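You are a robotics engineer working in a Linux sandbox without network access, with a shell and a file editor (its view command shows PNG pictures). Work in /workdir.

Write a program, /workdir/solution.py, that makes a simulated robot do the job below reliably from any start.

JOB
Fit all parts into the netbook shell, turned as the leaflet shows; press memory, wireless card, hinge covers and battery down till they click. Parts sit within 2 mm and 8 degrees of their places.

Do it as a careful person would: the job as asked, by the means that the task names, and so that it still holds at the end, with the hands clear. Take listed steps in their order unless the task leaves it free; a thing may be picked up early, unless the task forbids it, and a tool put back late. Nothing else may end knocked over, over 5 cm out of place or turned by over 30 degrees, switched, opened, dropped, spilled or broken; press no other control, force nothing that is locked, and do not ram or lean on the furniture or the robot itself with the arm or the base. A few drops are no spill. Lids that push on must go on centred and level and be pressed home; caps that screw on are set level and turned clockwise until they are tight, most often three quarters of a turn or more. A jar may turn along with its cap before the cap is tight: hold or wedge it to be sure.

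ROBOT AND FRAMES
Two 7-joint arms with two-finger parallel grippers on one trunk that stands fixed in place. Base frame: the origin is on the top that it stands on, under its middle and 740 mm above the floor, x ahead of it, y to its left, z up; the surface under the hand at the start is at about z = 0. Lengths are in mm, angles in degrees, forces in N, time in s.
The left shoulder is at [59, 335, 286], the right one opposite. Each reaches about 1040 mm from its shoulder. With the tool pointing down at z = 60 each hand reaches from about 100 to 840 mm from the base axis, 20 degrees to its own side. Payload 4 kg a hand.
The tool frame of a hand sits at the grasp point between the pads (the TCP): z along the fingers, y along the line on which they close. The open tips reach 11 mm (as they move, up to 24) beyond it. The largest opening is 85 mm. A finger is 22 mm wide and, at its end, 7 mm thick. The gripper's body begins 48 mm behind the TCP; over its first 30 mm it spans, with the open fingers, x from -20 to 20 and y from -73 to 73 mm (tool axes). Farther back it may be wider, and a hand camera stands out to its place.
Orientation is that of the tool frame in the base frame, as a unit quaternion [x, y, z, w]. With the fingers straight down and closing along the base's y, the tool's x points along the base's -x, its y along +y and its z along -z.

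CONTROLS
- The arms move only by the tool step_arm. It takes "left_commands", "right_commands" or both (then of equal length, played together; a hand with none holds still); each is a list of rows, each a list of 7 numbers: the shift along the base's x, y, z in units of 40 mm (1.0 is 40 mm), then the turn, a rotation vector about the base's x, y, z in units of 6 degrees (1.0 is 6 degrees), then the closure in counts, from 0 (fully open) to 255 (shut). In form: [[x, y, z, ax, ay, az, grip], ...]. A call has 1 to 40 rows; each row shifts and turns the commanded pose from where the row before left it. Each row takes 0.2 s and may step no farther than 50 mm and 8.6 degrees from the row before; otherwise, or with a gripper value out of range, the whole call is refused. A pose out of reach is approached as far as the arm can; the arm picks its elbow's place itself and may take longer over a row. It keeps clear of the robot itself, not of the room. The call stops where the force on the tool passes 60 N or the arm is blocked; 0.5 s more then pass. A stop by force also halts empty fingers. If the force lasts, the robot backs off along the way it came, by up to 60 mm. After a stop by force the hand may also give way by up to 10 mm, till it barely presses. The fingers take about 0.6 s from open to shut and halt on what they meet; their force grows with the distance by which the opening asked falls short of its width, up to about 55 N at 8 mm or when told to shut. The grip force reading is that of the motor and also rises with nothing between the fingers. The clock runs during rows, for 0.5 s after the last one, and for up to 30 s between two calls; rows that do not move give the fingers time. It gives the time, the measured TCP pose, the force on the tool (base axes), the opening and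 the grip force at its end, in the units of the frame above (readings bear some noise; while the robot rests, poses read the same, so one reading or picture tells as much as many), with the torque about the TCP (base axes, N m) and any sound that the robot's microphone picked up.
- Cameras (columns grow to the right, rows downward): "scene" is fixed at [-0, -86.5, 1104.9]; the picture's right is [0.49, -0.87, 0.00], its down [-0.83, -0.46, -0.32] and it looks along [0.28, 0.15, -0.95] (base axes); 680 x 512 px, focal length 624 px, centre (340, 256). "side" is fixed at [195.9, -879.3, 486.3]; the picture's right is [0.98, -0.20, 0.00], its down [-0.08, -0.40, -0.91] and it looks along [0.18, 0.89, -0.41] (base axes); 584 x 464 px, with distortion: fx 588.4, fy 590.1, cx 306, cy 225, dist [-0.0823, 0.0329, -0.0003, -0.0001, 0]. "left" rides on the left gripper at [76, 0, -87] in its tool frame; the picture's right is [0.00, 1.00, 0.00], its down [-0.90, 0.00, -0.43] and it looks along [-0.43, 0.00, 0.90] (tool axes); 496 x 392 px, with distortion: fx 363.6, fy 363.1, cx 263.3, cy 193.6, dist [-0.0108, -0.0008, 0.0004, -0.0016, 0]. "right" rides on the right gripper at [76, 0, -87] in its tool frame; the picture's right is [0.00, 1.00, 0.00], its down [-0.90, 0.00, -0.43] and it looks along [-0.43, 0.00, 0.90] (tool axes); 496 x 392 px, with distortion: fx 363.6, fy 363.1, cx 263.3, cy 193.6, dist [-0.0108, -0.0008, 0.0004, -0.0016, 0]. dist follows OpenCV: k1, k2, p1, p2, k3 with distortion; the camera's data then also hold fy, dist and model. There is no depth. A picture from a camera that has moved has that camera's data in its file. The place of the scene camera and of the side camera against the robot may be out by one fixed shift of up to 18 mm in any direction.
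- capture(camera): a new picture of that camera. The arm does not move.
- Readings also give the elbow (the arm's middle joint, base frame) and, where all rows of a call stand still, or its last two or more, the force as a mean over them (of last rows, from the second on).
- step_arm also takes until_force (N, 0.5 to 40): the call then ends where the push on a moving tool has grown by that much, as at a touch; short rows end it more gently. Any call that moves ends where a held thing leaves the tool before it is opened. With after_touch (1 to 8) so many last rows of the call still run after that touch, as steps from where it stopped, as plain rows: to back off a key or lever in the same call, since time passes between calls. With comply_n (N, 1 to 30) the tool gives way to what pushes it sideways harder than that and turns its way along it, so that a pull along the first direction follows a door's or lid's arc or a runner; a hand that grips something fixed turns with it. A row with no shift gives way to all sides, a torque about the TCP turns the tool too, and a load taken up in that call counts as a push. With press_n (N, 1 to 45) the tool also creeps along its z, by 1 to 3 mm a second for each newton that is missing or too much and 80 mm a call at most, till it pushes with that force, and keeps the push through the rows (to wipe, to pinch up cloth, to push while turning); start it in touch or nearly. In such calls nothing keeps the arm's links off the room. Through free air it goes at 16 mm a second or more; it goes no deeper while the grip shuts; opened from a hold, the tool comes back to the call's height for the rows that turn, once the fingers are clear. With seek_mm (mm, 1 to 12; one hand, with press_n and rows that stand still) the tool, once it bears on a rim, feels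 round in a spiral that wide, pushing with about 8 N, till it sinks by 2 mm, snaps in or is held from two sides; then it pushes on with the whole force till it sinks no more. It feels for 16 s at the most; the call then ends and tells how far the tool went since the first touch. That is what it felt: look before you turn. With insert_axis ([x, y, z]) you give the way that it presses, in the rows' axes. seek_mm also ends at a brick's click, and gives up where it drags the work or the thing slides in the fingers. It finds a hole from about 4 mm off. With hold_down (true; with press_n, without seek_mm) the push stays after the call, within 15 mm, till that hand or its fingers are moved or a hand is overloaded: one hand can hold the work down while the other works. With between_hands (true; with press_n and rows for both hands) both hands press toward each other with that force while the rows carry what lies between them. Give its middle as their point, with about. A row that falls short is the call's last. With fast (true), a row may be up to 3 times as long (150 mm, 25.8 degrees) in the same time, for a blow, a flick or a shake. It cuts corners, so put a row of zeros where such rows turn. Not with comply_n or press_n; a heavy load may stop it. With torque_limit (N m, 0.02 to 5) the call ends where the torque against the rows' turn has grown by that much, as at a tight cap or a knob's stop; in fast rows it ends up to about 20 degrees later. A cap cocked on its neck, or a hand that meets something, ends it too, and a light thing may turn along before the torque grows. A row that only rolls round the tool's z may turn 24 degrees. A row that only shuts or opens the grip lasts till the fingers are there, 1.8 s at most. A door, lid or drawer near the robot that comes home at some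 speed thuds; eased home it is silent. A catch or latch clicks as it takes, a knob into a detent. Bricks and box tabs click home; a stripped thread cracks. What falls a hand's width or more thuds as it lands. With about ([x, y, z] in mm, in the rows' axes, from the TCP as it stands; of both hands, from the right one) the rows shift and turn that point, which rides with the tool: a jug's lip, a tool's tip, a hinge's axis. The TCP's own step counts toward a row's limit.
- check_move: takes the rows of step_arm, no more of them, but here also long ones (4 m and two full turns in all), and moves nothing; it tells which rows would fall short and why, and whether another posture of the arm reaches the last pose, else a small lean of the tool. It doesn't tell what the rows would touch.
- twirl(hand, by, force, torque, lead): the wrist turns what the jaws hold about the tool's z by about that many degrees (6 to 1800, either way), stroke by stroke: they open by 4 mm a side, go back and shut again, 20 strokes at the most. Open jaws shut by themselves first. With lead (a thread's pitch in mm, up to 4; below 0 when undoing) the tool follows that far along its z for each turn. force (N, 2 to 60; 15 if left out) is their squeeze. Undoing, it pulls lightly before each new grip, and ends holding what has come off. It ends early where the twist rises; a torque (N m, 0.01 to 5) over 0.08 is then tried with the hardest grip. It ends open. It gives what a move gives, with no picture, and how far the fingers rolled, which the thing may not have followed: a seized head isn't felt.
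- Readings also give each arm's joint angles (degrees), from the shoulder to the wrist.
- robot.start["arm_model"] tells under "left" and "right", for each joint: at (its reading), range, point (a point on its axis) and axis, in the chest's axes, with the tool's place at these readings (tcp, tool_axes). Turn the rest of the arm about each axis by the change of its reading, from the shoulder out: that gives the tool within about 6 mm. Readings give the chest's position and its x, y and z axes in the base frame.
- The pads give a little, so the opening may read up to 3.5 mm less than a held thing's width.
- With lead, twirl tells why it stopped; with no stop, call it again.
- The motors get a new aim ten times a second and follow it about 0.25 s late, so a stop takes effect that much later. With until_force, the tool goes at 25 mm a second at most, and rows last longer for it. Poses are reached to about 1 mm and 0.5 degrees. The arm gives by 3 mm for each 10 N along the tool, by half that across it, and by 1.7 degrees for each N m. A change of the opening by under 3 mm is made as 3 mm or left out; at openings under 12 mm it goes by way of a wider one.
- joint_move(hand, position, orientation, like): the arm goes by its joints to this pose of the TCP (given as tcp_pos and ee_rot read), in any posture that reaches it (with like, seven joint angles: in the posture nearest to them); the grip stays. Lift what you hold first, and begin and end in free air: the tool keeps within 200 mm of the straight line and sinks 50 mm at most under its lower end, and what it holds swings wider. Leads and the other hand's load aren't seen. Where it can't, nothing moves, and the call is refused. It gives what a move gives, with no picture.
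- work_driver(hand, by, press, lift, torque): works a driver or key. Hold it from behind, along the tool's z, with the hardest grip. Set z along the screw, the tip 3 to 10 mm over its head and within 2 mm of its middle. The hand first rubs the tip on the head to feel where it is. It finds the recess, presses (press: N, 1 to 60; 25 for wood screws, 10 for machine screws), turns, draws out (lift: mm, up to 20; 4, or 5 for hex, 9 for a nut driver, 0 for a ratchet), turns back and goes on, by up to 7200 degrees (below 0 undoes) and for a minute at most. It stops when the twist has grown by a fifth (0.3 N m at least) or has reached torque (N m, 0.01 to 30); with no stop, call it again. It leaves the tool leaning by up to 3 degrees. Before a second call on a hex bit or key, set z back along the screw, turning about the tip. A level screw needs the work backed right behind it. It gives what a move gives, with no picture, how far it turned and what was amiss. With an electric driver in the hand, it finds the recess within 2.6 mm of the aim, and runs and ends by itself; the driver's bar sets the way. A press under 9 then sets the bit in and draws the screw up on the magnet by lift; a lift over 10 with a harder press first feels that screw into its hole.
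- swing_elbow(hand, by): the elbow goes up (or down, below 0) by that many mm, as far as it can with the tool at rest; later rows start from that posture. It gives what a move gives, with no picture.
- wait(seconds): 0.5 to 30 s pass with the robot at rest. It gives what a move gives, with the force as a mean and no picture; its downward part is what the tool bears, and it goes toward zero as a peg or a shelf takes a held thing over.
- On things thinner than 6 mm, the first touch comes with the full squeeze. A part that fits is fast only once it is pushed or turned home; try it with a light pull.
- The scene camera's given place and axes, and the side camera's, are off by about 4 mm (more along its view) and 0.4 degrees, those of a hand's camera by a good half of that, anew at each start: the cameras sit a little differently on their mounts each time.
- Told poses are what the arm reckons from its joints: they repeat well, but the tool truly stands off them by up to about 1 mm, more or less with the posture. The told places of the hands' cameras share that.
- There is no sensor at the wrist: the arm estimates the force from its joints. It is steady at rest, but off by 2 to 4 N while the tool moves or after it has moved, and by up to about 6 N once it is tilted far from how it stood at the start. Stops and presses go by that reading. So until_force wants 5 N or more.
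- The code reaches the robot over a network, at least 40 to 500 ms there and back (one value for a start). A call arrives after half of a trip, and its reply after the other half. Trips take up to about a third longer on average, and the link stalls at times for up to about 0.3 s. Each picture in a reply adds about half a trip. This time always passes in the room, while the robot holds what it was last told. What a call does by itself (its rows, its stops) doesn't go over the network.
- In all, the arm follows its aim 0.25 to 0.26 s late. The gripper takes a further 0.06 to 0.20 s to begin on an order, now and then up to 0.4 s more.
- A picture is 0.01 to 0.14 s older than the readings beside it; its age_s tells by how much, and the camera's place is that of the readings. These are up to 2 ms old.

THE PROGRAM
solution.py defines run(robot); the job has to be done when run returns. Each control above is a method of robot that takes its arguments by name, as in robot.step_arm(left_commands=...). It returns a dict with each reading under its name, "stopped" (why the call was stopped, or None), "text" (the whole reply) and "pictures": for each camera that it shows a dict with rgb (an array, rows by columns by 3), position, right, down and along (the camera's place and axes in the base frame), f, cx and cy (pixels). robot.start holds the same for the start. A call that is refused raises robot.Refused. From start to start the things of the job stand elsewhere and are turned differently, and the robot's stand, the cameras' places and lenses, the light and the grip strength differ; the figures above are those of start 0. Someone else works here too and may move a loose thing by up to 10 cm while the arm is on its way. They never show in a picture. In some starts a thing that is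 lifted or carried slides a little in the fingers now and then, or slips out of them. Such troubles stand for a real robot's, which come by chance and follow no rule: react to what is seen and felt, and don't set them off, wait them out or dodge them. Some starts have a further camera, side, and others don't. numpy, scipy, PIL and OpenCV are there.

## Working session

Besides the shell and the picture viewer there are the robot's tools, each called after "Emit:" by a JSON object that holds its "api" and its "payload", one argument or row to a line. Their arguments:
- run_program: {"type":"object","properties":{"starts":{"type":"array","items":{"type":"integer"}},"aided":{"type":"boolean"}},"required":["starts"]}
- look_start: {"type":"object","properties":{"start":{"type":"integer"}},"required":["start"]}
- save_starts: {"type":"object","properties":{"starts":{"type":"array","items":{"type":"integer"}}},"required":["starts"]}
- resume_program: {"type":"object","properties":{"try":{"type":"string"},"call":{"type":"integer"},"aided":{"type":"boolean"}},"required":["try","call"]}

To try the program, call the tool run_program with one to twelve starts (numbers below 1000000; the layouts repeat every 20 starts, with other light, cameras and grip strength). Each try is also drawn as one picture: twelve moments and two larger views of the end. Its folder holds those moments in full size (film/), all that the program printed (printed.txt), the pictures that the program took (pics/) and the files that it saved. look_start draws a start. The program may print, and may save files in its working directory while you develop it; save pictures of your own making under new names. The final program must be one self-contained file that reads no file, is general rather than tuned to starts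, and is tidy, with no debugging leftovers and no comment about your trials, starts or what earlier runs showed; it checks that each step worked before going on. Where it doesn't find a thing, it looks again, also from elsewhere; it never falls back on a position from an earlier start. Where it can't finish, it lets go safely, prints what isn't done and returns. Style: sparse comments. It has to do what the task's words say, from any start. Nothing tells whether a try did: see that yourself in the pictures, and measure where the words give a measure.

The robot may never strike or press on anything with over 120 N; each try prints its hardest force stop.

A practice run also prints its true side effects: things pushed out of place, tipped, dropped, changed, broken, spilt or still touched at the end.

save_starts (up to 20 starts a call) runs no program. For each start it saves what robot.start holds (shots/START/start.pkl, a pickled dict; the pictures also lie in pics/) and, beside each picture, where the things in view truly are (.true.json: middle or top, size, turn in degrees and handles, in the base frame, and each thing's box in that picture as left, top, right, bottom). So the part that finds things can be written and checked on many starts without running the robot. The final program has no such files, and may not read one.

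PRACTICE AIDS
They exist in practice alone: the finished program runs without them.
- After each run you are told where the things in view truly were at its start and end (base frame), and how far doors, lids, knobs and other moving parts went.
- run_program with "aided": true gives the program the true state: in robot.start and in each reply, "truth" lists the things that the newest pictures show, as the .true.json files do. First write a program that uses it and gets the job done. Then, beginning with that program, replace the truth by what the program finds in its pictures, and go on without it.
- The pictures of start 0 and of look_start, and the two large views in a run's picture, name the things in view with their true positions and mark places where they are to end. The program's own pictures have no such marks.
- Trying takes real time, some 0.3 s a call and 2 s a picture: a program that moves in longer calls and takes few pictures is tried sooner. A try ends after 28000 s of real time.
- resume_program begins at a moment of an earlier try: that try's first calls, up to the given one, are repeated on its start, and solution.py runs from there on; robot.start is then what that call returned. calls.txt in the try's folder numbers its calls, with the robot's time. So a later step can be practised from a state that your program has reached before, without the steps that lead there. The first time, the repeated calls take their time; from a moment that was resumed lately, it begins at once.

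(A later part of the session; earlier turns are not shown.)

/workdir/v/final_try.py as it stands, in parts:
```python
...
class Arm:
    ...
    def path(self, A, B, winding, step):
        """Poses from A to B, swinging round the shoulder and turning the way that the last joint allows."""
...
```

Emit:
{"api": "run_program", "payload": {
  "starts": [110,111,112,113,114,115,116,117,118,119]
}}

```text
start 110: the program ran to its end; ended at 1295 s after 909 calls; force stops 0; side effects: none; picture: runs/022_start110/film.png
truly, at the start (base frame, mm): green main board middle [486.0, 259.0, 21.0], turned 10.0 degrees; coin cell middle [246.0, 265.0, 18.0], turned -90.0 degrees; copper heat sink middle [444.0, 125.0, 14.0], turned 3.0 degrees; flat fan middle [360.0, 238.0, 14.0], turned 96.0 degrees; port board middle [415.0, -304.0, 14.0], turned -168.0 degrees; flash drive middle [486.0, -255.0, 13.0], turned -94.0 degrees; card reader middle [419.0, -242.0, 14.0], turned -83.0 degrees; charging inlet middle [501.0, -398.0, 16.0], turned 37.0 degrees; netbook speaker middle [180.0, 125.0, 8.0], turned 102.0 degrees; drive buffer middle [363.0, -331.0, 15.0], turned 45.0 degrees; lid hinge middle [349.0, -240.0, 17.0], turned -95.0 degrees; netbook speaker middle [194.0, 179.0, 8.0], turned -66.0 degrees; drive buffer middle [334.0, -350.0, 15.0], turned 50.0 degrees; lid hinge middle [428.0, -415.0, 14.0], turned 48.0 degrees; blue memory module middle [306.0, 240.0, 17.0], turned -90.0 degrees; wireless card middle [309.0, 150.0, 17.0], turned -84.0 degrees
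truly, at the end (base frame, mm): green main board middle [396.0, 3.0, 22.0], turned -90.0 degrees; coin cell middle [372.0, 35.0, 20.0], turned -112.0 degrees; copper heat sink middle [413.0, 25.0, 23.0], turned 90.0 degrees; flat fan middle [414.0, -103.0, 17.0], turned 90.0 degrees; port board middle [381.0, -152.0, 20.0], turned -90.0 degrees; flash drive middle [341.0, -105.0, 16.0], turned -90.0 degrees; card reader middle [332.0, -1.0, 17.0], turned -90.0 degrees; charging inlet middle [425.0, -168.0, 19.0], turned 90.0 degrees; netbook speaker middle [334.0, 63.0, 19.0], turned 90.0 degrees; drive buffer middle [341.0, -69.0, 18.0], turned 77.0 degrees; lid hinge middle [467.0, 63.0, 20.0], turned -90.0 degrees; netbook speaker middle [333.0, -165.0, 19.0], turned -90.0 degrees; drive buffer middle [340.0, -141.0, 18.0], turned 21.0 degrees; lid hinge middle [466.0, -164.0, 20.0], turned 90.0 degrees; blue memory module middle [372.0, -21.0, 20.0], turned -90.0 degrees; wireless card middle [418.0, -43.0, 20.0], turned -90.0 degrees
All parts are fitted, and those that click are pressed home.

start 111: the program ran to its end; ended at 1433 s after 929 calls; force stops 0; side effects: none; picture: runs/022_start111/film.png
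truly, at the start (base frame, mm): green main board middle [472.0, 266.0, 20.0], turned 81.0 degrees; coin cell middle [246.0, 265.0, 18.0], turned -90.0 degrees; copper heat sink middle [373.0, 162.0, 14.0], turned -95.0 degrees; flat fan middle [371.0, 255.0, 14.0], turned -86.0 degrees; port board middle [507.0, -415.0, 11.0], turned 92.0 degrees; flash drive middle [508.0, -251.0, 13.0], turned 6.0 degrees; card reader middle [401.0, -250.0, 14.0], turned -58.0 degrees; charging inlet middle [484.0, -313.0, 16.0], turned -70.0 degrees; netbook speaker middle [241.0, 122.0, 16.0], turned -2.0 degrees; drive buffer middle [394.0, -337.0, 15.0], turned -9.0 degrees; lid hinge middle [349.0, -240.0, 17.0], turned -95.0 degrees; netbook speaker middle [226.0, 72.0, 16.0], turned 60.0 degrees; drive buffer middle [391.0, -290.0, 15.0], turned 91.0 degrees; lid hinge middle [327.0, -357.0, 17.0], turned 153.0 degrees; blue memory module middle [306.0, 240.0, 17.0], turned -90.0 degrees; wireless card middle [309.0, 150.0, 17.0], turned -84.0 degrees
truly, at the end (base frame, mm): green main board middle [397.0, 2.0, 22.0], turned -90.0 degrees; coin cell middle [373.0, 34.0, 20.0], turned -110.0 degrees; copper heat sink middle [414.0, 24.0, 23.0], turned -90.0 degrees; flat fan middle [414.0, -103.0, 17.0], turned -90.0 degrees; port board middle [381.0, -153.0, 20.0], turned -90.0 degrees; flash drive middle [341.0, -106.0, 16.0], turned -90.0 degrees; card reader middle [333.0, -1.0, 17.0], turned -90.0 degrees; charging inlet middle [425.0, -168.0, 19.0], turned -90.0 degrees; netbook speaker middle [334.0, -165.0, 19.0], turned -90.0 degrees; drive buffer middle [341.0, -142.0, 18.0], turned 22.0 degrees; lid hinge middle [466.0, 63.0, 20.0], turned -90.0 degrees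; netbook speaker middle [334.0, 63.0, 19.0], turned 90.0 degrees; drive buffer middle [340.0, -70.0, 18.0], turned 130.0 degrees; lid hinge middle [466.0, -165.0, 20.0], turned -90.0 degrees; blue memory module middle [373.0, -22.0, 20.0], turned -90.0 degrees; wireless card middle [419.0, -44.0, 20.0], turned -90.0 degrees
All parts are fitted, and those that click are pressed home.

start 112: the program ran to its end; ended at 1560 s after 1077 calls; force stops 0; side effects: none; picture: runs/022_start112/film.png
truly, at the start (base frame, mm): green main board middle [435.0, 273.0, 20.0], turned -3.0 degrees; coin cell middle [196.0, 315.0, 18.0], turned -90.0 degrees; copper heat sink middle [323.0, 212.0, 14.0], turned -95.0 degrees; flat fan middle [321.0, 305.0, 14.0], turned -86.0 degrees; port board middle [475.0, -350.0, 15.0], turned -94.0 degrees; flash drive middle [436.0, -205.0, 13.0], turned -94.0 degrees; card reader middle [357.0, -170.0, 14.0], turned 5.0 degrees; charging inlet middle [385.0, -373.0, 9.0], turned 66.0 degrees; netbook speaker middle [68.0, 52.0, 8.0], turned -152.0 degrees; drive buffer middle [288.0, -357.0, 5.0], turned 0.0 degrees; lid hinge middle [306.0, -171.0, 17.0], turned -165.0 degrees; netbook speaker middle [135.0, 80.0, 8.0], turned 50.0 degrees; drive buffer middle [491.0, -297.0, 7.0], turned 9.0 degrees; lid hinge middle [286.0, -313.0, 17.0], turned 76.0 degrees; blue memory module middle [256.0, 290.0, 17.0], turned -90.0 degrees; wireless card middle [259.0, 200.0, 17.0], turned -84.0 degrees
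truly, at the end (base frame, mm): green main board middle [345.0, 53.0, 22.0], turned -90.0 degrees; coin cell middle [321.0, 85.0, 20.0], turned -113.0 degrees; copper heat sink middle [363.0, 75.0, 23.0], turned -90.0 degrees; flat fan middle [362.0, -52.0, 17.0], turned -90.0 degrees; port board middle [329.0, -102.0, 20.0], turned -90.0 degrees; flash drive middle [289.0, -55.0, 16.0], turned -90.0 degrees; card reader middle [281.0, 50.0, 17.0], turned 90.0 degrees; charging inlet middle [373.0, -117.0, 19.0], turned -90.0 degrees; netbook speaker middle [282.0, -114.0, 19.0], turned 90.0 degrees; drive buffer middle [289.0, -19.0, 18.0], turned -68.0 degrees; lid hinge middle [416.0, 114.0, 20.0], turned -90.0 degrees; netbook speaker middle [282.0, 114.0, 19.0], turned 90.0 degrees; drive buffer middle [289.0, -91.0, 18.0], turned 80.0 degrees; lid hinge middle [414.0, -114.0, 20.0], turned 90.0 degrees; blue memory module middle [321.0, 29.0, 20.0], turned -90.0 degrees; wireless card middle [367.0, 7.0, 20.0], turned -91.0 degrees
All parts are fitted, and those that click are pressed home.

start 113: the program ran to its end; ended at 1366 s after 951 calls; force stops 0; side effects: none; picture: runs/022_start113/film.png
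truly, at the start (base frame, mm): green main board middle [469.0, 255.0, 23.0], turned -90.0 degrees; coin cell middle [246.0, 315.0, 18.0], turned -90.0 degrees; copper heat sink middle [373.0, 212.0, 14.0], turned -95.0 degrees; flat fan middle [371.0, 305.0, 14.0], turned -86.0 degrees; port board middle [546.0, -279.0, 11.0], turned 123.0 degrees; flash drive middle [486.0, -205.0, 13.0], turned -94.0 degrees; card reader middle [419.0, -192.0, 14.0], turned -83.0 degrees; charging inlet middle [333.0, -311.0, 16.0], turned 134.0 degrees; netbook speaker middle [181.0, 333.0, 8.0], turned -156.0 degrees; drive buffer middle [415.0, -349.0, 15.0], turned 127.0 degrees; lid hinge middle [370.0, -221.0, 17.0], turned 86.0 degrees; netbook speaker middle [245.0, 132.0, 16.0], turned 136.0 degrees; drive buffer middle [532.0, -361.0, 7.0], turned -16.0 degrees; lid hinge middle [412.0, -307.0, 17.0], turned -45.0 degrees; blue memory module middle [306.0, 290.0, 17.0], turned -90.0 degrees; wireless card middle [309.0, 200.0, 17.0], turned -84.0 degrees
truly, at the end (base frame, mm): green main board middle [395.0, 53.0, 22.0], turned -90.0 degrees; coin cell middle [371.0, 85.0, 20.0], turned -108.0 degrees; copper heat sink middle [412.0, 75.0, 23.0], turned -90.0 degrees; flat fan middle [413.0, -51.0, 17.0], turned -90.0 degrees; port board middle [381.0, -101.0, 20.0], turned -89.0 degrees; flash drive middle [340.0, -55.0, 16.0], turned -90.0 degrees; card reader middle [332.0, 50.0, 17.0], turned -90.0 degrees; charging inlet middle [424.0, -117.0, 19.0], turned -90.0 degrees; netbook speaker middle [333.0, -113.0, 19.0], turned -90.0 degrees; drive buffer middle [340.0, -19.0, 18.0], turned 178.0 degrees; lid hinge middle [465.0, 114.0, 20.0], turned 90.0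 degrees; netbook speaker middle [332.0, 114.0, 19.0], turned 91.0 degrees; drive buffer middle [340.0, -91.0, 18.0], turned 23.0 degrees; lid hinge middle [466.0, -113.0, 20.0], turned -90.0 degrees; blue memory module middle [371.0, 29.0, 20.0], turned -90.0 degrees; wireless card middle [417.0, 7.0, 20.0], turned -89.0 degrees
All parts are fitted, and those that click are pressed home.

start 114: the program ran to its end; ended at 1227 s after 921 calls; force stops 0; side effects: none; picture: runs/022_start114/film.png
truly, at the start (base frame, mm): green main board middle [515.0, 276.0, 19.0], turned -54.0 degrees; coin cell middle [246.0, 265.0, 18.0], turned -90.0 degrees; copper heat sink middle [366.0, 143.0, 14.0], turned 0.0 degrees; flat fan middle [371.0, 255.0, 14.0], turned -86.0 degrees; port board middle [523.0, -335.0, 14.0], turned 175.0 degrees; flash drive middle [480.0, -242.0, 13.0], turned 115.0 degrees; card reader middle [419.0, -242.0, 14.0], turned -83.0 degrees; charging inlet middle [385.0, -360.0, 16.0], turned 36.0 degrees; netbook speaker middle [173.0, 115.0, 8.0], turned -167.0 degrees; drive buffer middle [395.0, -408.0, 7.0], turned -115.0 degrees; lid hinge middle [343.0, -263.0, 17.0], turned -159.0 degrees; netbook speaker middle [130.0, -8.0, 8.0], turned 23.0 degrees; drive buffer middle [515.0, -399.0, 15.0], turned 142.0 degrees; lid hinge middle [331.0, -366.0, 17.0], turned 143.0 degrees; blue memory module middle [306.0, 240.0, 17.0], turned -90.0 degrees; wireless card middle [309.0, 150.0, 17.0], turned -84.0 degrees
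truly, at the end (base frame, mm): green main board middle [396.0, 3.0, 22.0], turned -90.0 degrees; coin cell middle [372.0, 35.0, 20.0], turned -113.0 degrees; copper heat sink middle [413.0, 25.0, 23.0], turned 90.0 degrees; flat fan middle [414.0, -102.0, 17.0], turned -90.0 degrees; port board middle [381.0, -152.0, 20.0], turned -90.0 degrees; flash drive middle [341.0, -105.0, 16.0], turned -90.0 degrees; card reader middle [332.0, 0.0, 17.0], turned -90.0 degrees; charging inlet middle [425.0, -167.0, 19.0], turned 90.0 degrees; netbook speaker middle [333.0, 64.0, 19.0], turned 90.0 degrees; drive buffer middle [340.0, -69.0, 18.0], turned -67.0 degrees; lid hinge middle [466.0, 64.0, 20.0], turned -90.0 degrees; netbook speaker middle [334.0, -164.0, 19.0], turned 90.0 degrees; drive buffer middle [340.0, -141.0, 18.0], turned -163.0 degrees; lid hinge middle [466.0, -164.0, 20.0], turned -90.0 degrees; blue memory module middle [372.0, -21.0, 20.0], turned -90.0 degrees; wireless card middle [418.0, -43.0, 20.0], turned -90.0 degrees
All parts are fitted, and those that click are pressed home.

start 115: the program ran to its end; ended at 1624 s after 945 calls; force stops 0; side effects: none; picture: runs/022_start115/film.png
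truly, at the start (base frame, mm): green main board middle [517.0, 79.0, 19.0], turned 76.0 degrees; coin cell middle [246.0, 65.0, 18.0], turned -90.0 degrees; copper heat sink middle [373.0, -38.0, 14.0], turned -95.0 degrees; flat fan middle [371.0, 55.0, 14.0], turned -86.0 degrees; port board middle [441.0, -528.0, 14.0], turned -164.0 degrees; flash drive middle [486.0, -455.0, 13.0], turned -94.0 degrees; card reader middle [419.0, -415.0, 14.0], turned -26.0 degrees; charging inlet middle [313.0, -555.0, 16.0], turned -78.0 degrees; netbook speaker middle [152.0, 59.0, 8.0], turned -7.0 degrees; drive buffer middle [410.0, -585.0, 15.0], turned -133.0 degrees; lid hinge middle [349.0, -440.0, 17.0], turned -95.0 degrees; netbook speaker middle [154.0, -316.0, 8.0], turned 17.0 degrees; drive buffer middle [344.0, -563.0, 15.0], turned 99.0 degrees; lid hinge middle [314.0, -500.0, 17.0], turned -152.0 degrees; blue memory module middle [306.0, 40.0, 17.0], turned -90.0 degrees; wireless card middle [309.0, -50.0, 17.0], turned -84.0 degrees
truly, at the end (base frame, mm): green main board middle [395.0, -196.0, 22.0], turned -90.0 degrees; coin cell middle [371.0, -165.0, 20.0], turned -85.0 degrees; copper heat sink middle [411.0, -174.0, 23.0], turned -90.0 degrees; flat fan middle [411.0, -302.0, 17.0], turned -90.0 degrees; port board middle [378.0, -352.0, 20.0], turned -90.0 degrees; flash drive middle [339.0, -305.0, 16.0], turned -90.0 degrees; card reader middle [331.0, -200.0, 17.0], turned 90.0 degrees; charging inlet middle [422.0, -367.0, 19.0], turned -90.0 degrees; netbook speaker middle [331.0, -364.0, 19.0], turned -90.0 degrees; drive buffer middle [338.0, -341.0, 18.0], turned -142.0 degrees; lid hinge middle [464.0, -136.0, 20.0], turned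 -90.0 degrees; netbook speaker middle [332.0, -136.0, 19.0], turned 90.0 degrees; drive buffer middle [338.0, -269.0, 18.0], turned 168.0 degrees; lid hinge middle [464.0, -364.0, 20.0], turned -90.0 degrees; blue memory module middle [371.0, -220.0, 20.0], turned -90.0 degrees; wireless card middle [417.0, -242.0, 20.0], turned -89.0 degrees
All parts are fitted, and those that click are pressed home.

start 116: the program ran to its end; ended at 1600 s after 1168 calls; force stops 0; side effects: none; picture: runs/022_start116/film.png
truly, at the start (base frame, mm): green main board middle [508.0, 228.0, 20.0], turned -173.0 degrees; coin cell middle [246.0, 215.0, 18.0], turned -90.0 degrees; copper heat sink middle [373.0, 112.0, 14.0], turned -95.0 degrees; flat fan middle [389.0, 228.0, 14.0], turned -105.0 degrees; port board middle [392.0, -463.0, 12.0], turned 52.0 degrees; flash drive middle [499.0, -320.0, 13.0], turned -111.0 degrees; card reader middle [408.0, -281.0, 14.0], turned -65.0 degrees; charging inlet middle [538.0, -463.0, 8.0], turned 5.0 degrees; netbook speaker middle [249.0, 32.0, 16.0], turned -24.0 degrees; drive buffer middle [485.0, -429.0, 15.0], turned -122.0 degrees; lid hinge middle [349.0, -290.0, 17.0], turned -95.0 degrees; netbook speaker middle [182.0, 38.0, 8.0], turned 8.0 degrees; drive buffer middle [510.0, -464.0, 7.0], turned -3.0 degrees; lid hinge middle [330.0, -360.0, 17.0], turned -113.0 degrees; blue memory module middle [306.0, 190.0, 17.0], turned -90.0 degrees; wireless card middle [309.0, 100.0, 17.0], turned -84.0 degrees
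truly, at the end (base frame, mm): green main board middle [395.0, -46.0, 22.0], turned -90.0 degrees; copper heat sink middle [413.0, -24.0, 23.0], turned -90.0 degrees; flat fan middle [412.0, -152.0, 17.0], turned -180.0 degrees; port board middle [379.0, -201.0, 20.0], turned -89.0 degrees; flash drive middle [339.0, -155.0, 16.0], turned -90.0 degrees; card reader middle [331.0, -49.0, 17.0], turned -90.0 degrees; charging inlet middle [423.0, -216.0, 19.0], turned 90.0 degrees; netbook speaker middle [331.0, 14.0, 19.0], turned -90.0 degrees; drive buffer middle [339.0, -119.0, 18.0], turned -112.0 degrees; lid hinge middle [465.0, 15.0, 20.0], turned -90.0 degrees; drive buffer middle [339.0, -191.0, 18.0], turned -23.0 degrees; lid hinge middle [465.0, -213.0, 20.0], turned -90.0 degrees; blue memory module middle [371.0, -70.0, 20.0], turned -90.0 degrees; wireless card middle [418.0, -92.0, 20.0], turned -90.0 degrees; hinge cover middle [465.0, 15.0, 23.0], turned 90.0 degrees; hinge cover middle [465.0, -213.0, 23.0], turned 90.0 degrees
All parts are fitted, and those that click are pressed home.

start 117: the program ran to its end; ended at 1320 s after 931 calls; force stops 0; side effects: none; picture: runs/022_start117/film.png
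truly, at the start (base frame, mm): green main board middle [469.0, 205.0, 23.0], turned -90.0 degrees; coin cell middle [246.0, 265.0, 18.0], turned -90.0 degrees; copper heat sink middle [373.0, 162.0, 14.0], turned -95.0 degrees; flat fan middle [384.0, 289.0, 14.0], turned 174.0 degrees; port board middle [475.0, -408.0, 12.0], turned 48.0 degrees; flash drive middle [486.0, -255.0, 13.0], turned -94.0 degrees; card reader middle [419.0, -242.0, 14.0], turned -83.0 degrees; charging inlet middle [511.0, -338.0, 16.0], turned -28.0 degrees; netbook speaker middle [184.0, 132.0, 8.0], turned -94.0 degrees; drive buffer middle [465.0, -354.0, 15.0], turned 5.0 degrees; lid hinge middle [349.0, -240.0, 17.0], turned -95.0 degrees; netbook speaker middle [160.0, -30.0, 8.0], turned -56.0 degrees; drive buffer middle [406.0, -285.0, 15.0], turned 0.0 degrees; lid hinge middle [533.0, -383.0, 14.0], turned -179.0 degrees; blue memory module middle [306.0, 240.0, 17.0], turned -90.0 degrees; wireless card middle [309.0, 150.0, 17.0], turned -84.0 degrees
truly, at the end (base frame, mm): green main board middle [396.0, 2.0, 22.0], turned -90.0 degrees; coin cell middle [372.0, 34.0, 20.0], turned -114.0 degrees; copper heat sink middle [412.0, 24.0, 23.0], turned -90.0 degrees; flat fan middle [413.0, -103.0, 17.0], turned 90.0 degrees; port board middle [380.0, -153.0, 20.0], turned -90.0 degrees; flash drive middle [339.0, -105.0, 16.0], turned -90.0 degrees; card reader middle [332.0, 0.0, 17.0], turned -90.0 degrees; charging inlet middle [424.0, -167.0, 19.0], turned -90.0 degrees; netbook speaker middle [333.0, 64.0, 19.0], turned -90.0 degrees; drive buffer middle [339.0, -141.0, 18.0], turned 31.0 degrees; lid hinge middle [466.0, 63.0, 20.0], turned -90.0 degrees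; netbook speaker middle [333.0, -164.0, 19.0], turned -90.0 degrees; drive buffer middle [340.0, -69.0, 18.0], turned 22.0 degrees; lid hinge middle [465.0, -164.0, 20.0], turned -90.0 degrees; blue memory module middle [372.0, -22.0, 20.0], turned -90.0 degrees; wireless card middle [418.0, -44.0, 20.0], turned -90.0 degrees
All parts are fitted, and those that click are pressed home.

start 118: the program ran to its end; ended at 1385 s after 980 calls; force stops 0; side effects: none; picture: runs/022_start118/film.png
truly, at the start (base frame, mm): green main board middle [469.0, 255.0, 23.0], turned -90.0 degrees; coin cell middle [246.0, 315.0, 18.0], turned -90.0 degrees; copper heat sink middle [373.0, 212.0, 14.0], turned -95.0 degrees; flat fan middle [365.0, 322.0, 14.0], turned 58.0 degrees; port board middle [522.0, -342.0, 16.0], turned 28.0 degrees; flash drive middle [486.0, -205.0, 13.0], turned -94.0 degrees; card reader middle [419.0, -192.0, 14.0], turned -83.0 degrees; charging inlet middle [346.0, -307.0, 16.0], turned 163.0 degrees; netbook speaker middle [200.0, 142.0, 11.0], turned -56.0 degrees; drive buffer middle [590.0, -250.0, 7.0], turned 25.0 degrees; lid hinge middle [342.0, -163.0, 17.0], turned -102.0 degrees; netbook speaker middle [154.0, 60.0, 8.0], turned 37.0 degrees; drive buffer middle [418.0, -284.0, 15.0], turned 22.0 degrees; lid hinge middle [373.0, -261.0, 17.0], turned -175.0 degrees; blue memory module middle [306.0, 290.0, 17.0], turned -90.0 degrees; wireless card middle [309.0, 200.0, 17.0], turned -84.0 degrees
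truly, at the end (base frame, mm): green main board middle [394.0, 56.0, 22.0], turned -90.0 degrees; coin cell middle [370.0, 88.0, 20.0], turned -111.0 degrees; copper heat sink middle [411.0, 78.0, 23.0], turned -90.0 degrees; flat fan middle [412.0, -49.0, 17.0], turned 0.0 degrees; port board middle [379.0, -98.0, 20.0], turned -90.0 degrees; flash drive middle [339.0, -52.0, 16.0], turned -90.0 degrees; card reader middle [330.0, 53.0, 17.0], turned -90.0 degrees; charging inlet middle [423.0, -114.0, 19.0], turned -90.0 degrees; netbook speaker middle [332.0, 117.0, 19.0], turned -90.0 degrees; drive buffer middle [339.0, -88.0, 18.0], turned 112.0 degrees; lid hinge middle [465.0, 117.0, 20.0], turned -90.0 degrees; netbook speaker middle [332.0, -111.0, 19.0], turned 90.0 degrees; drive buffer middle [339.0, -16.0, 18.0], turned 68.0 degrees; lid hinge middle [464.0, -111.0, 20.0], turned -90.0 degrees; blue memory module middle [370.0, 32.0, 20.0], turned -90.0 degrees; wireless card middle [416.0, 10.0, 20.0], turned -90.0 degrees
All parts are fitted, and those that click are pressed home.

start 119: the program ran to its end; ended at 1584 s after 1038 calls; force stops 0; side effects: none; picture: runs/022_start119/film.png
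truly, at the start (base frame, mm): green main board middle [484.0, 234.0, 23.0], turned 90.0 degrees; coin cell middle [246.0, 265.0, 18.0], turned -90.0 degrees; copper heat sink middle [389.0, 146.0, 14.0], turned -143.0 degrees; flat fan middle [369.0, 275.0, 14.0], turned -114.0 degrees; port board middle [446.0, -351.0, 14.0], turned -159.0 degrees; flash drive middle [486.0, -255.0, 13.0], turned -94.0 degrees; card reader middle [419.0, -242.0, 14.0], turned -83.0 degrees; charging inlet middle [538.0, -362.0, 8.0], turned 170.0 degrees; netbook speaker middle [292.0, 315.0, 8.0], turned 0.0 degrees; drive buffer middle [494.0, -409.0, 5.0], turned 7.0 degrees; lid hinge middle [377.0, -229.0, 17.0], turned -2.0 degrees; netbook speaker middle [286.0, 15.0, 16.0], turned 179.0 degrees; drive buffer middle [536.0, -294.0, 7.0], turned 9.0 degrees; lid hinge middle [315.0, -227.0, 17.0], turned 153.0 degrees; blue memory module middle [306.0, 240.0, 17.0], turned -90.0 degrees; wireless card middle [309.0, 150.0, 17.0], turned -84.0 degrees
truly, at the end (base frame, mm): green main board middle [395.0, 4.0, 22.0], turned -90.0 degrees; coin cell middle [371.0, 36.0, 20.0], turned -108.0 degrees; copper heat sink middle [412.0, 26.0, 23.0], turned -90.0 degrees; flat fan middle [413.0, -102.0, 17.0], turned 180.0 degrees; port board middle [380.0, -151.0, 20.0], turned -90.0 degrees; flash drive middle [340.0, -104.0, 16.0], turned -90.0 degrees; card reader middle [332.0, 0.0, 17.0], turned -90.0 degrees; charging inlet middle [424.0, -166.0, 19.0], turned -90.0 degrees; netbook speaker middle [333.0, -163.0, 19.0], turned -90.0 degrees; drive buffer middle [340.0, -141.0, 18.0], turned -20.0 degrees; lid hinge middle [465.0, 65.0, 20.0], turned 90.0 degrees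; netbook speaker middle [333.0, 65.0, 19.0], turned 90.0 degrees; drive buffer middle [340.0, -69.0, 18.0], turned 99.0 degrees; lid hinge middle [466.0, -163.0, 20.0], turned 90.0 degrees; blue memory module middle [371.0, -20.0, 20.0], turned -90.0 degrees; wireless card middle [417.0, -42.0, 20.0], turned -91.0 degrees
All parts are fitted, and those that click are pressed home.
```

```bash
cd /workdir && python3 top.py 022 110 111 112 113 114 115 116 117 118 119 && ls runs/022_start116 runs/022_start116/film && cat runs/022_start116/printed.txt && tail -15 runs/022_start116/calls.txt | cut -c1-250
```

```text
runs/022_start116:
calls.txt
film
film.png
pics
printed.txt
solution.py

runs/022_start116/film:
00_0s.png
01_40s.png
02_104s.png
03_176s.png
04_248s.png
05_385s.png
06_535s.png
07_821s.png
08_964s.png
09_1127s.png
10_1394s.png
11_1600s.png
All parts are fitted, and those that click are pressed home.
1154 1576.3 s step_arm
1155 1576.5 s check_move
1156 1578.0 s step_arm
1157 1578.0 s capture
1158 1578.3 s check_move
1159 1581.7 s step_arm
1160 1581.7 s capture
1161 1582.0 s check_move
1162 1587.8 s step_arm
1163 1587.8 s capture
1164 1588.0 s check_move
1165 1591.0 s step_arm
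1166 1591.1 s capture
1167 1593.1 s check_move
1168 1600.4 s step_arm
```

View /workdir/runs/022_start116/film.png

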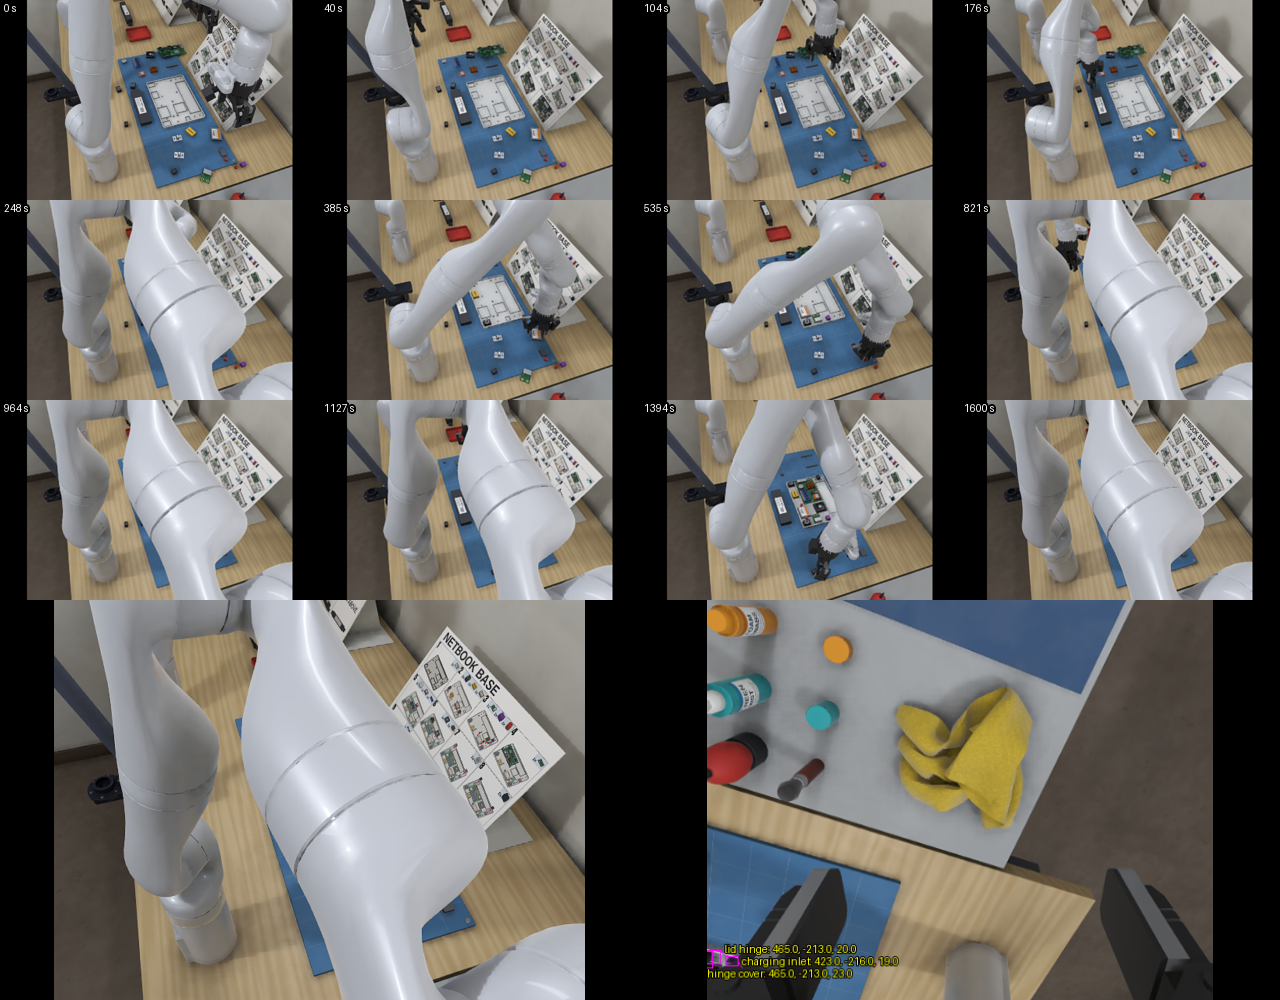

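View /workdir/v/top.png

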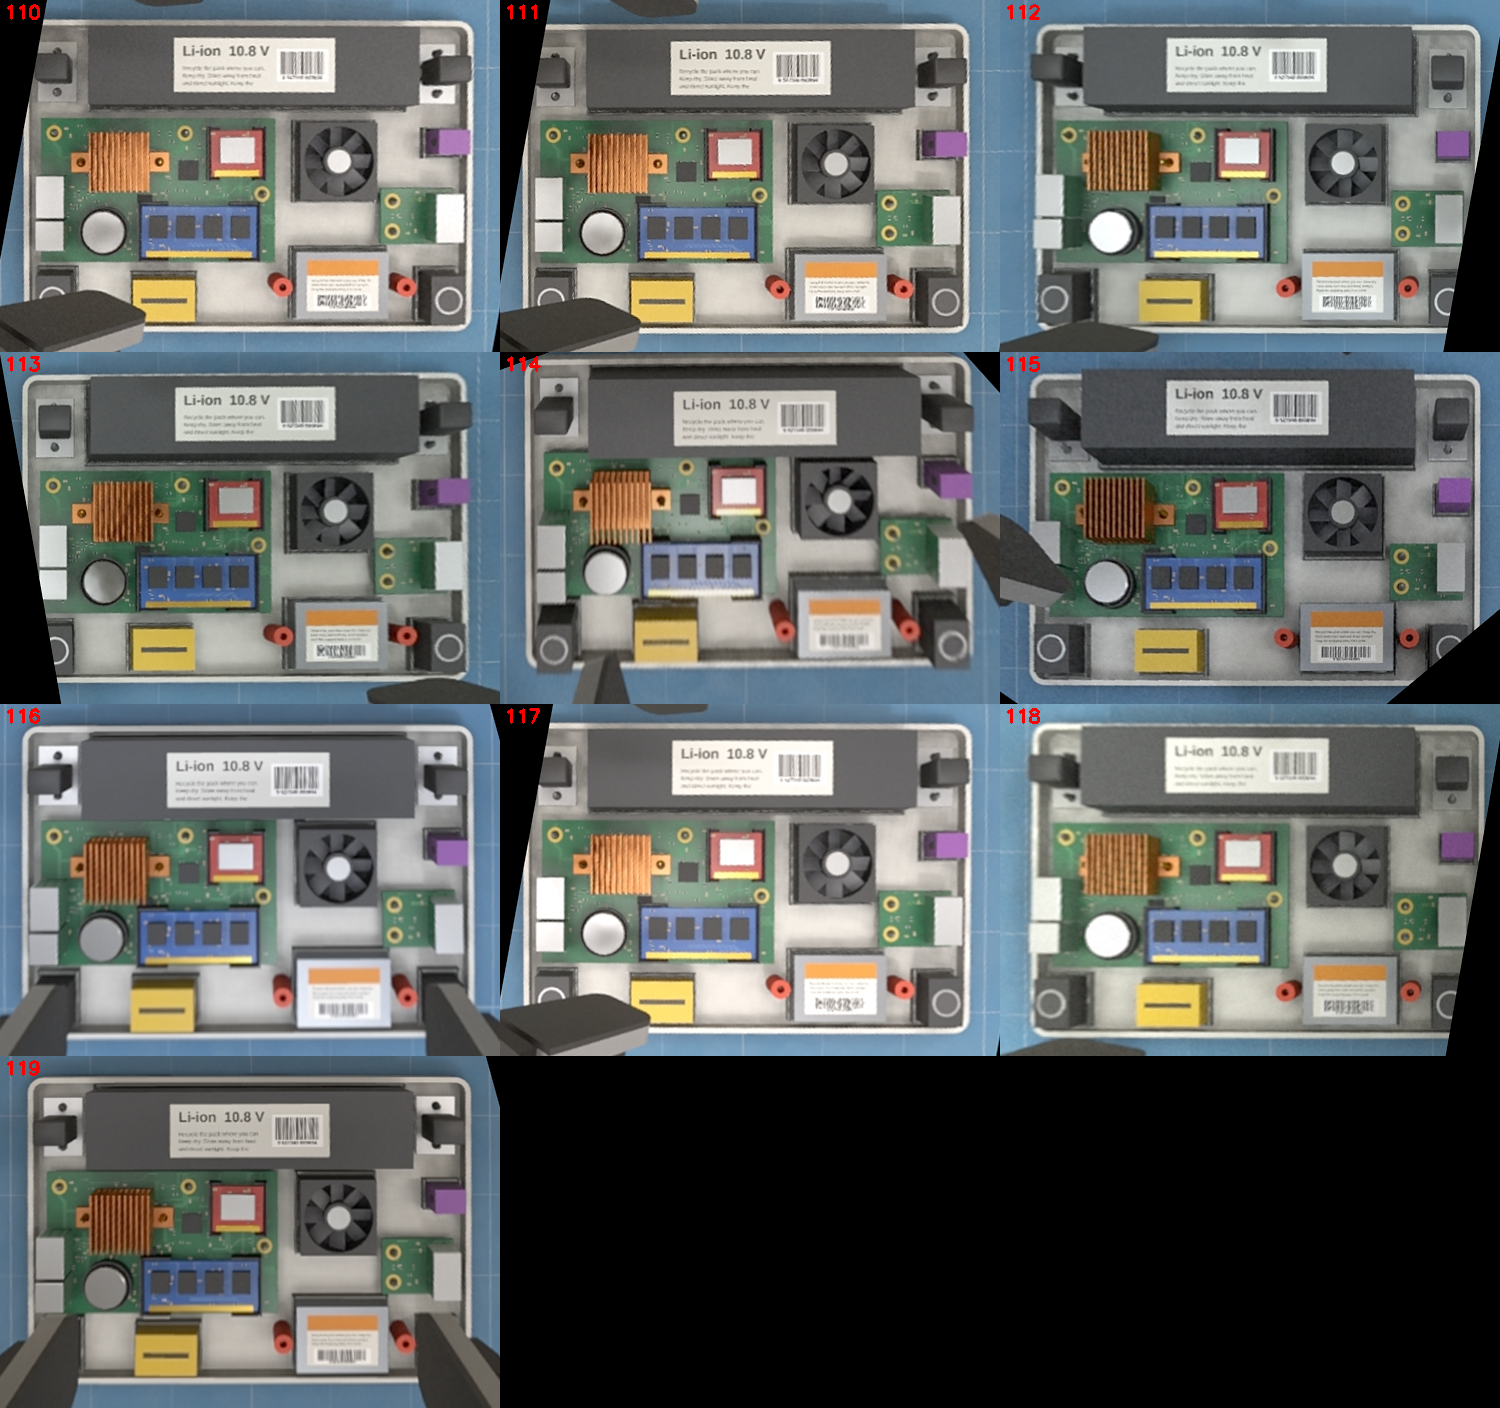

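```bash
cd /workdir && ls runs/022_start116/pics | sort -n | tail -12 && python3 - <<'E'
import glob,os,cv2,numpy as np
fs=sorted(glob.glob('runs/022_start116/pics/*.png'),key=lambda f:int(os.path.basename(f).split('_')[0]))[-4:]
ims=[cv2.resize((255*(cv2.imread(f)/255)**.75).astype('u1'),None,fx=1.6,fy=1.6,interpolation=cv2.INTER_CUBIC) for f in fs]
cv2.imwrite('v/end116.png',np.vstack([np.hstack(ims[:2]),np.hstack(ims[2:])]))
E
```

```text
1193_right.json
1193_right.png
1206_right.json
1206_right.png
1217_right.json
1217_right.png
1220_right.json
1220_right.png
1223_right.json
1223_right.png
1226_right.json
1226_right.png
```

View /workdir/v/end116.png

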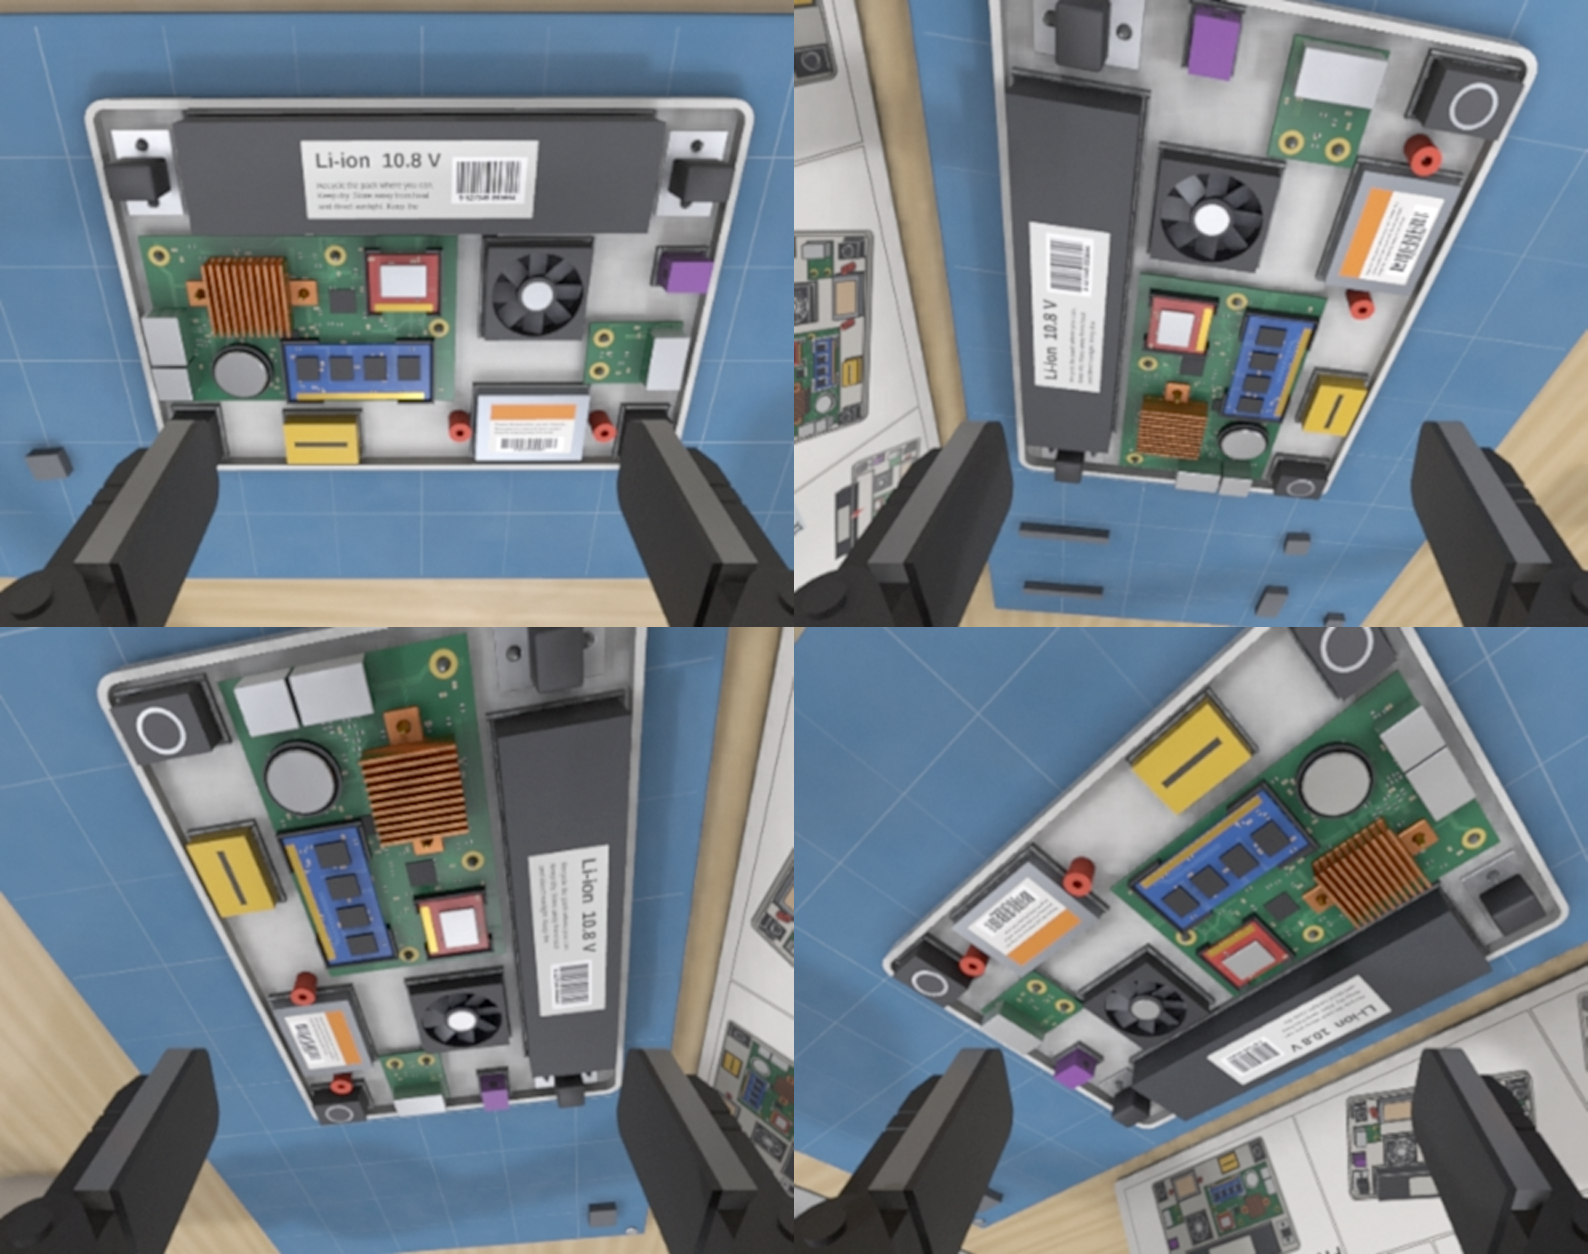

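```bash
cd /workdir && grep -n -i -E "open\(|pickle|np\.load|imread|imwrite|truth|debug|start ?[0-9]+|trial|TODO|os\.|sys\." solution.py | head -20; echo ---; grep -n "^import\|^from" solution.py; echo ---; grep -n -i "seat" solution.py | head -30; echo ---; sed -n 1,110p solution.py | cut -c1-170
```

```text
1765:        trials = states[:, None] + steps
1766:        trials[..., 2] = np.clip(trials[..., 2], max(0, lowest - 2), 32)
1767:        trials[..., 4:6] = np.clip(trials[..., 4:6], -40, 40)
1768:        scores = match(trials, 260).reshape(-1, tries)
1769:        states, scores = trials[np.arange(len(states)), scores.argmax(1)], scores.max(1)
---
2:import collections
3:import functools
4:import itertools
5:import math
7:import cv2
8:import numpy as np
9:from scipy import ndimage
10:from scipy.optimize import least_squares
11:from scipy.spatial import ConvexHull, KDTree
12:from scipy.spatial.transform import Rotation
---
588:            if thing.seat or thing.kind is SHELL:
778:        self.seat = None
795:class Seat:
808:        """The pose in this seat that is turned most like T."""
814:        """Whether a part in this pose lies in this seat."""
819:def leaflet_seats(shell):
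821:    board = Seat(BOARD, shell, -53, -8, 5.7, 6.5)
822:    hinges = [Seat(HINGE, shell, x, 62, 3.5, 7.5) for x in (-114, 114)]
823:    return [Seat(SPEAKER, shell, -114, -71, 3.5, 3), Seat(SPEAKER, shell, 114, -71, 3.5, 3),
824:            Seat(READER, shell, -50, -72, 3.6, 3), Seat(DRIVE, shell, 55, -64, 3.4, 3.1),
825:            Seat(PORT, shell, 102, -24, 5.8, 6.2), Seat(INLET, shell, 117, 20, 3.4, 3.1),
826:            Seat(BUFFER, shell, 19, -64, 3.1, 10), Seat(BUFFER, shell, 91, -64, 3.1, 10),
828:            Seat(COIN, board, -32, -24, 3.1, 1.9), Seat(WIRELESS, board, 46, 22, 4.3, 1.5),
829:            Seat(MEMORY, board, 24, -24, 4.4, 1.5),
830:            Seat(FAN, shell, 52, 9, 3.4, 3.1), Seat(SINK, board, -22, 17, 3.4, 8.1),
831:            *hinges, *[Seat(COVER, hinge, 0, 0, 2.6, 14.5) for hinge in hinges],
832:            Seat(BATTERY, shell, 0, 63, 4.2, 2)]
863:        return [thing for thing in self.things if thing.kind.grips and not thing.seat]
1400:    """Take the thing with hand, the tool at grasp in its frame, and bring it to target; seat is None on a detour.
1403:    def __init__(self, cost, hand, family, grasp, width, spare, drop, target, seat):
1405:        self.width, self.spare, self.drop, self.target, self.seat = width, spare, drop, target, seat
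1466:    def choose(self, options, cloud_at, seat):
1471:            found = self.best_grasp(family, target, cloud_at(target), 2.8 if seat else 0.0)
1473:                best = Plan(cost + found[0], hand, family, *found[1:], target, seat)
1487:    def straight(self, seat):
1488:        """The best plan that takes the thing right to its seat, or None."""
1489:        options, targets = [], seat.poses()
1499:        return self.choose(options, lambda target: cloud, seat)
1513:    def detour(self, seat):
1515:        goal = seat.poses()[0][:3, 3]
---
"""Fits the parts into the netbook shell, in the leaflet's order, guided by the hand cameras."""
import collections
import functools
import itertools
import math

import cv2
import numpy as np
from scipy import ndimage
from scipy.optimize import least_squares
from scipy.spatial import ConvexHull, KDTree
from scipy.spatial.transform import Rotation


# ---------------------------------------------------------------- frames (mm, degrees)

UP = np.array([0.0, 0.0, 1.0])
DOWN = np.diag([-1.0, 1.0, -1.0])


def norm(v):
    return float(np.linalg.norm(v))


def unit(v):
    v = np.asarray(v, float)
    return v / np.maximum(np.linalg.norm(v, axis=-1, keepdims=True), 1e-12)


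def turn(vector):
    return cv2.Rodrigues(np.radians(np.asarray(vector, float)))[0]


def turn_of(R):
    return Rotation.from_matrix(R).as_rotvec(degrees=True)


def rz(angle):
    return turn([0, 0, angle])


def frame(R=None, p=(0, 0, 0)):
    T = np.eye(4)
    if R is not None:
        T[:3, :3] = R
    T[:3, 3] = p
    return T


def flat(x, y, z=0.0, yaw=0.0):
    return frame(rz(yaw), (x, y, z))


def inv(T):
    return frame(T[:3, :3].T, -T[:3, :3].T @ T[:3, 3])


def apply(T, points):
    return np.asarray(points, float) @ T[:3, :3].T + T[:3, 3]


def shifted(T, d):
    return frame(T[:3, :3], T[:3, 3] + d)


def raised(T, height):
    return shifted(T, UP * height)


def nudged(T, twist):
    """T after a small shift and turn that are given in its own axes."""
    return T @ frame(turn(twist[3:]), twist[:3])


def twist_between(A, B):
    D = inv(A) @ B
    return np.r_[D[:3, 3], turn_of(D[:3, :3])]


def yaw_of(T):
    return math.degrees(math.atan2(T[1, 0] - T[0, 1], T[0, 0] + T[1, 1]))


def tilt_of(T):
    return math.degrees(math.acos(np.clip(T[2, 2], -1, 1)))


def wrap(angle, period=360.0):
    return (angle + period / 2) % period - period / 2


def turn_onto(a, b):
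    """The least turn that takes direction a to direction b."""
    axis = np.cross(a, b)
    if norm(axis) < 1e-9 and np.dot(a, b) < 0:
        return turn(180 * unit(np.cross(a, np.roll(a, 1) + [0.1, 0.2, 0.3])))
    return turn(unit(axis) * math.degrees(math.atan2(norm(axis), np.dot(a, b))))


# ---------------------------------------------------------------- shapes made of convex solids

class Solid:
    def __init__(self, points, stuff, mark=False):
        self.points = np.asarray(points, float)
        self.stuff = stuff
        self.mark = mark

    def moved(self, T):
        return Solid(apply(T, self.points), self.stuff, self.mark)
```

```bash
cd /workdir && python3 - <<'E'
import numpy as np
# true end positions of run 022 (mm, rounded by the tool), in the order of names
names='board coin sink fan port drive reader inlet spkL spkR bufL bufR hingeL hingeR memory wireless'.split()
seat=np.array([(-53,-8),(-85,-32),(-75,9),(52,9),(102,-24),(55,-64),(-50,-72),(117,20),(-114,-71),(114,-71),(19,-64),(91,-64),(-114,62),(114,62),(-29,-32),(-7,14)],float)
n=(np.nan,np.nan)
T={110:[(396,3),(372,35),(413,25),(414,-103),(381,-152),(341,-105),(332,-1),(425,-168),(334,63),(333,-165),(341,-69),(340,-141),(467,63),(466,-164),(372,-21),(418,-43)],
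111:[(397,2),(373,34),(414,24),(414,-103),(381,-153),(341,-106),(333,-1),(425,-168),(334,63),(334,-165),(340,-70),(341,-142),(466,63),(466,-165),(373,-22),(419,-44)],
112:[(345,53),(321,85),(363,75),(362,-52),(329,-102),(289,-55),(281,50),(373,-117),(282,114),(282,-114),(289,-19),(289,-91),(416,114),(414,-114),(321,29),(367,7)],
113:[(395,53),(371,85),(412,75),(413,-51),(381,-101),(340,-55),(332,50),(424,-117),(332,114),(333,-113),(340,-19),(340,-91),(465,114),(466,-113),(371,29),(417,7)],
114:[(396,3),(372,35),(413,25),(414,-102),(381,-152),(341,-105),(332,0),(425,-167),(333,64),(334,-164),(340,-69),(340,-141),(466,64),(466,-164),(372,-21),(418,-43)],
115:[(395,-196),(371,-165),(411,-174),(411,-302),(378,-352),(339,-305),(331,-200),(422,-367),(332,-136),(331,-364),(338,-269),(338,-341),(464,-136),(464,-364),(371,-220),(417,-242)],
116:[(395,-46),n,(413,-24),(412,-152),(379,-201),(339,-155),(331,-49),(423,-216),(331,14),n,(339,-119),(339,-191),(465,15),(465,-213),(371,-70),(418,-92)],
117:[(396,2),(372,34),(412,24),(413,-103),(380,-153),(339,-105),(332,0),(424,-167),(333,64),(333,-164),(340,-69),(339,-141),(466,63),(465,-164),(372,-22),(418,-44)],
118:[(394,56),(370,88),(411,78),(412,-49),(379,-98),(339,-52),(330,53),(423,-114),(332,117),(332,-111),(339,-16),(339,-88),(465,117),(464,-111),(370,32),(416,10)],
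119:[(395,4),(371,36),(412,26),(413,-102),(380,-151),(340,-104),(332,0),(424,-166),(333,65),(333,-163),(340,-69),(340,-141),(465,65),(466,-163),(371,-20),(417,-42)]}
for s,p in T.items():
    p=np.array(p,float);ok=np.isfinite(p[:,0]);a=seat[ok]@[1,1j];b=p[ok]@[1,1j]
    r=np.vdot(a-a.mean(),b-b.mean());r/=abs(r);d=abs((a-a.mean())*r-(b-b.mean()))
    print(s,'shell turn %.1f'%np.degrees(np.angle(r)),'worst %.2f mm'%d.max(),np.array(names)[ok][d.argmax()],'rms %.2f'%np.sqrt((d**2).mean()))
E
md5sum solution.py runs/021_start100/solution.py runs/022_start110/solution.py; grep -c "#" solution.py; grep -n "print(" solution.py | cut -c1-160
```

```text
110 shell turn -90.0 worst 0.90 mm hingeL rms 0.69
111 shell turn -90.0 worst 0.82 mm hingeR rms 0.39
112 shell turn -90.1 worst 0.85 mm hingeR rms 0.37
113 shell turn -89.7 worst 1.19 mm port rms 0.58
114 shell turn -89.8 worst 0.65 mm hingeR rms 0.38
115 shell turn -90.1 worst 1.01 mm sink rms 0.63
116 shell turn -89.9 worst 1.11 mm sink rms 0.64
117 shell turn -90.1 worst 1.03 mm sink rms 0.63
118 shell turn -89.9 worst 0.98 mm port rms 0.53
119 shell turn -89.8 worst 0.94 mm spkL rms 0.55
cf7aead880f36afd5e15e828075bbe06  solution.py
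cf7aead880f36afd5e15e828075bbe06  runs/021_start100/solution.py
cf7aead880f36afd5e15e828075bbe06  runs/022_start110/solution.py
15
2535:                print('Held up:', repr(trouble))
2537:            print('All parts are fitted, and those that click are pressed home.')
2539:    print('Not done:', '; '.join(job.undone()))
```

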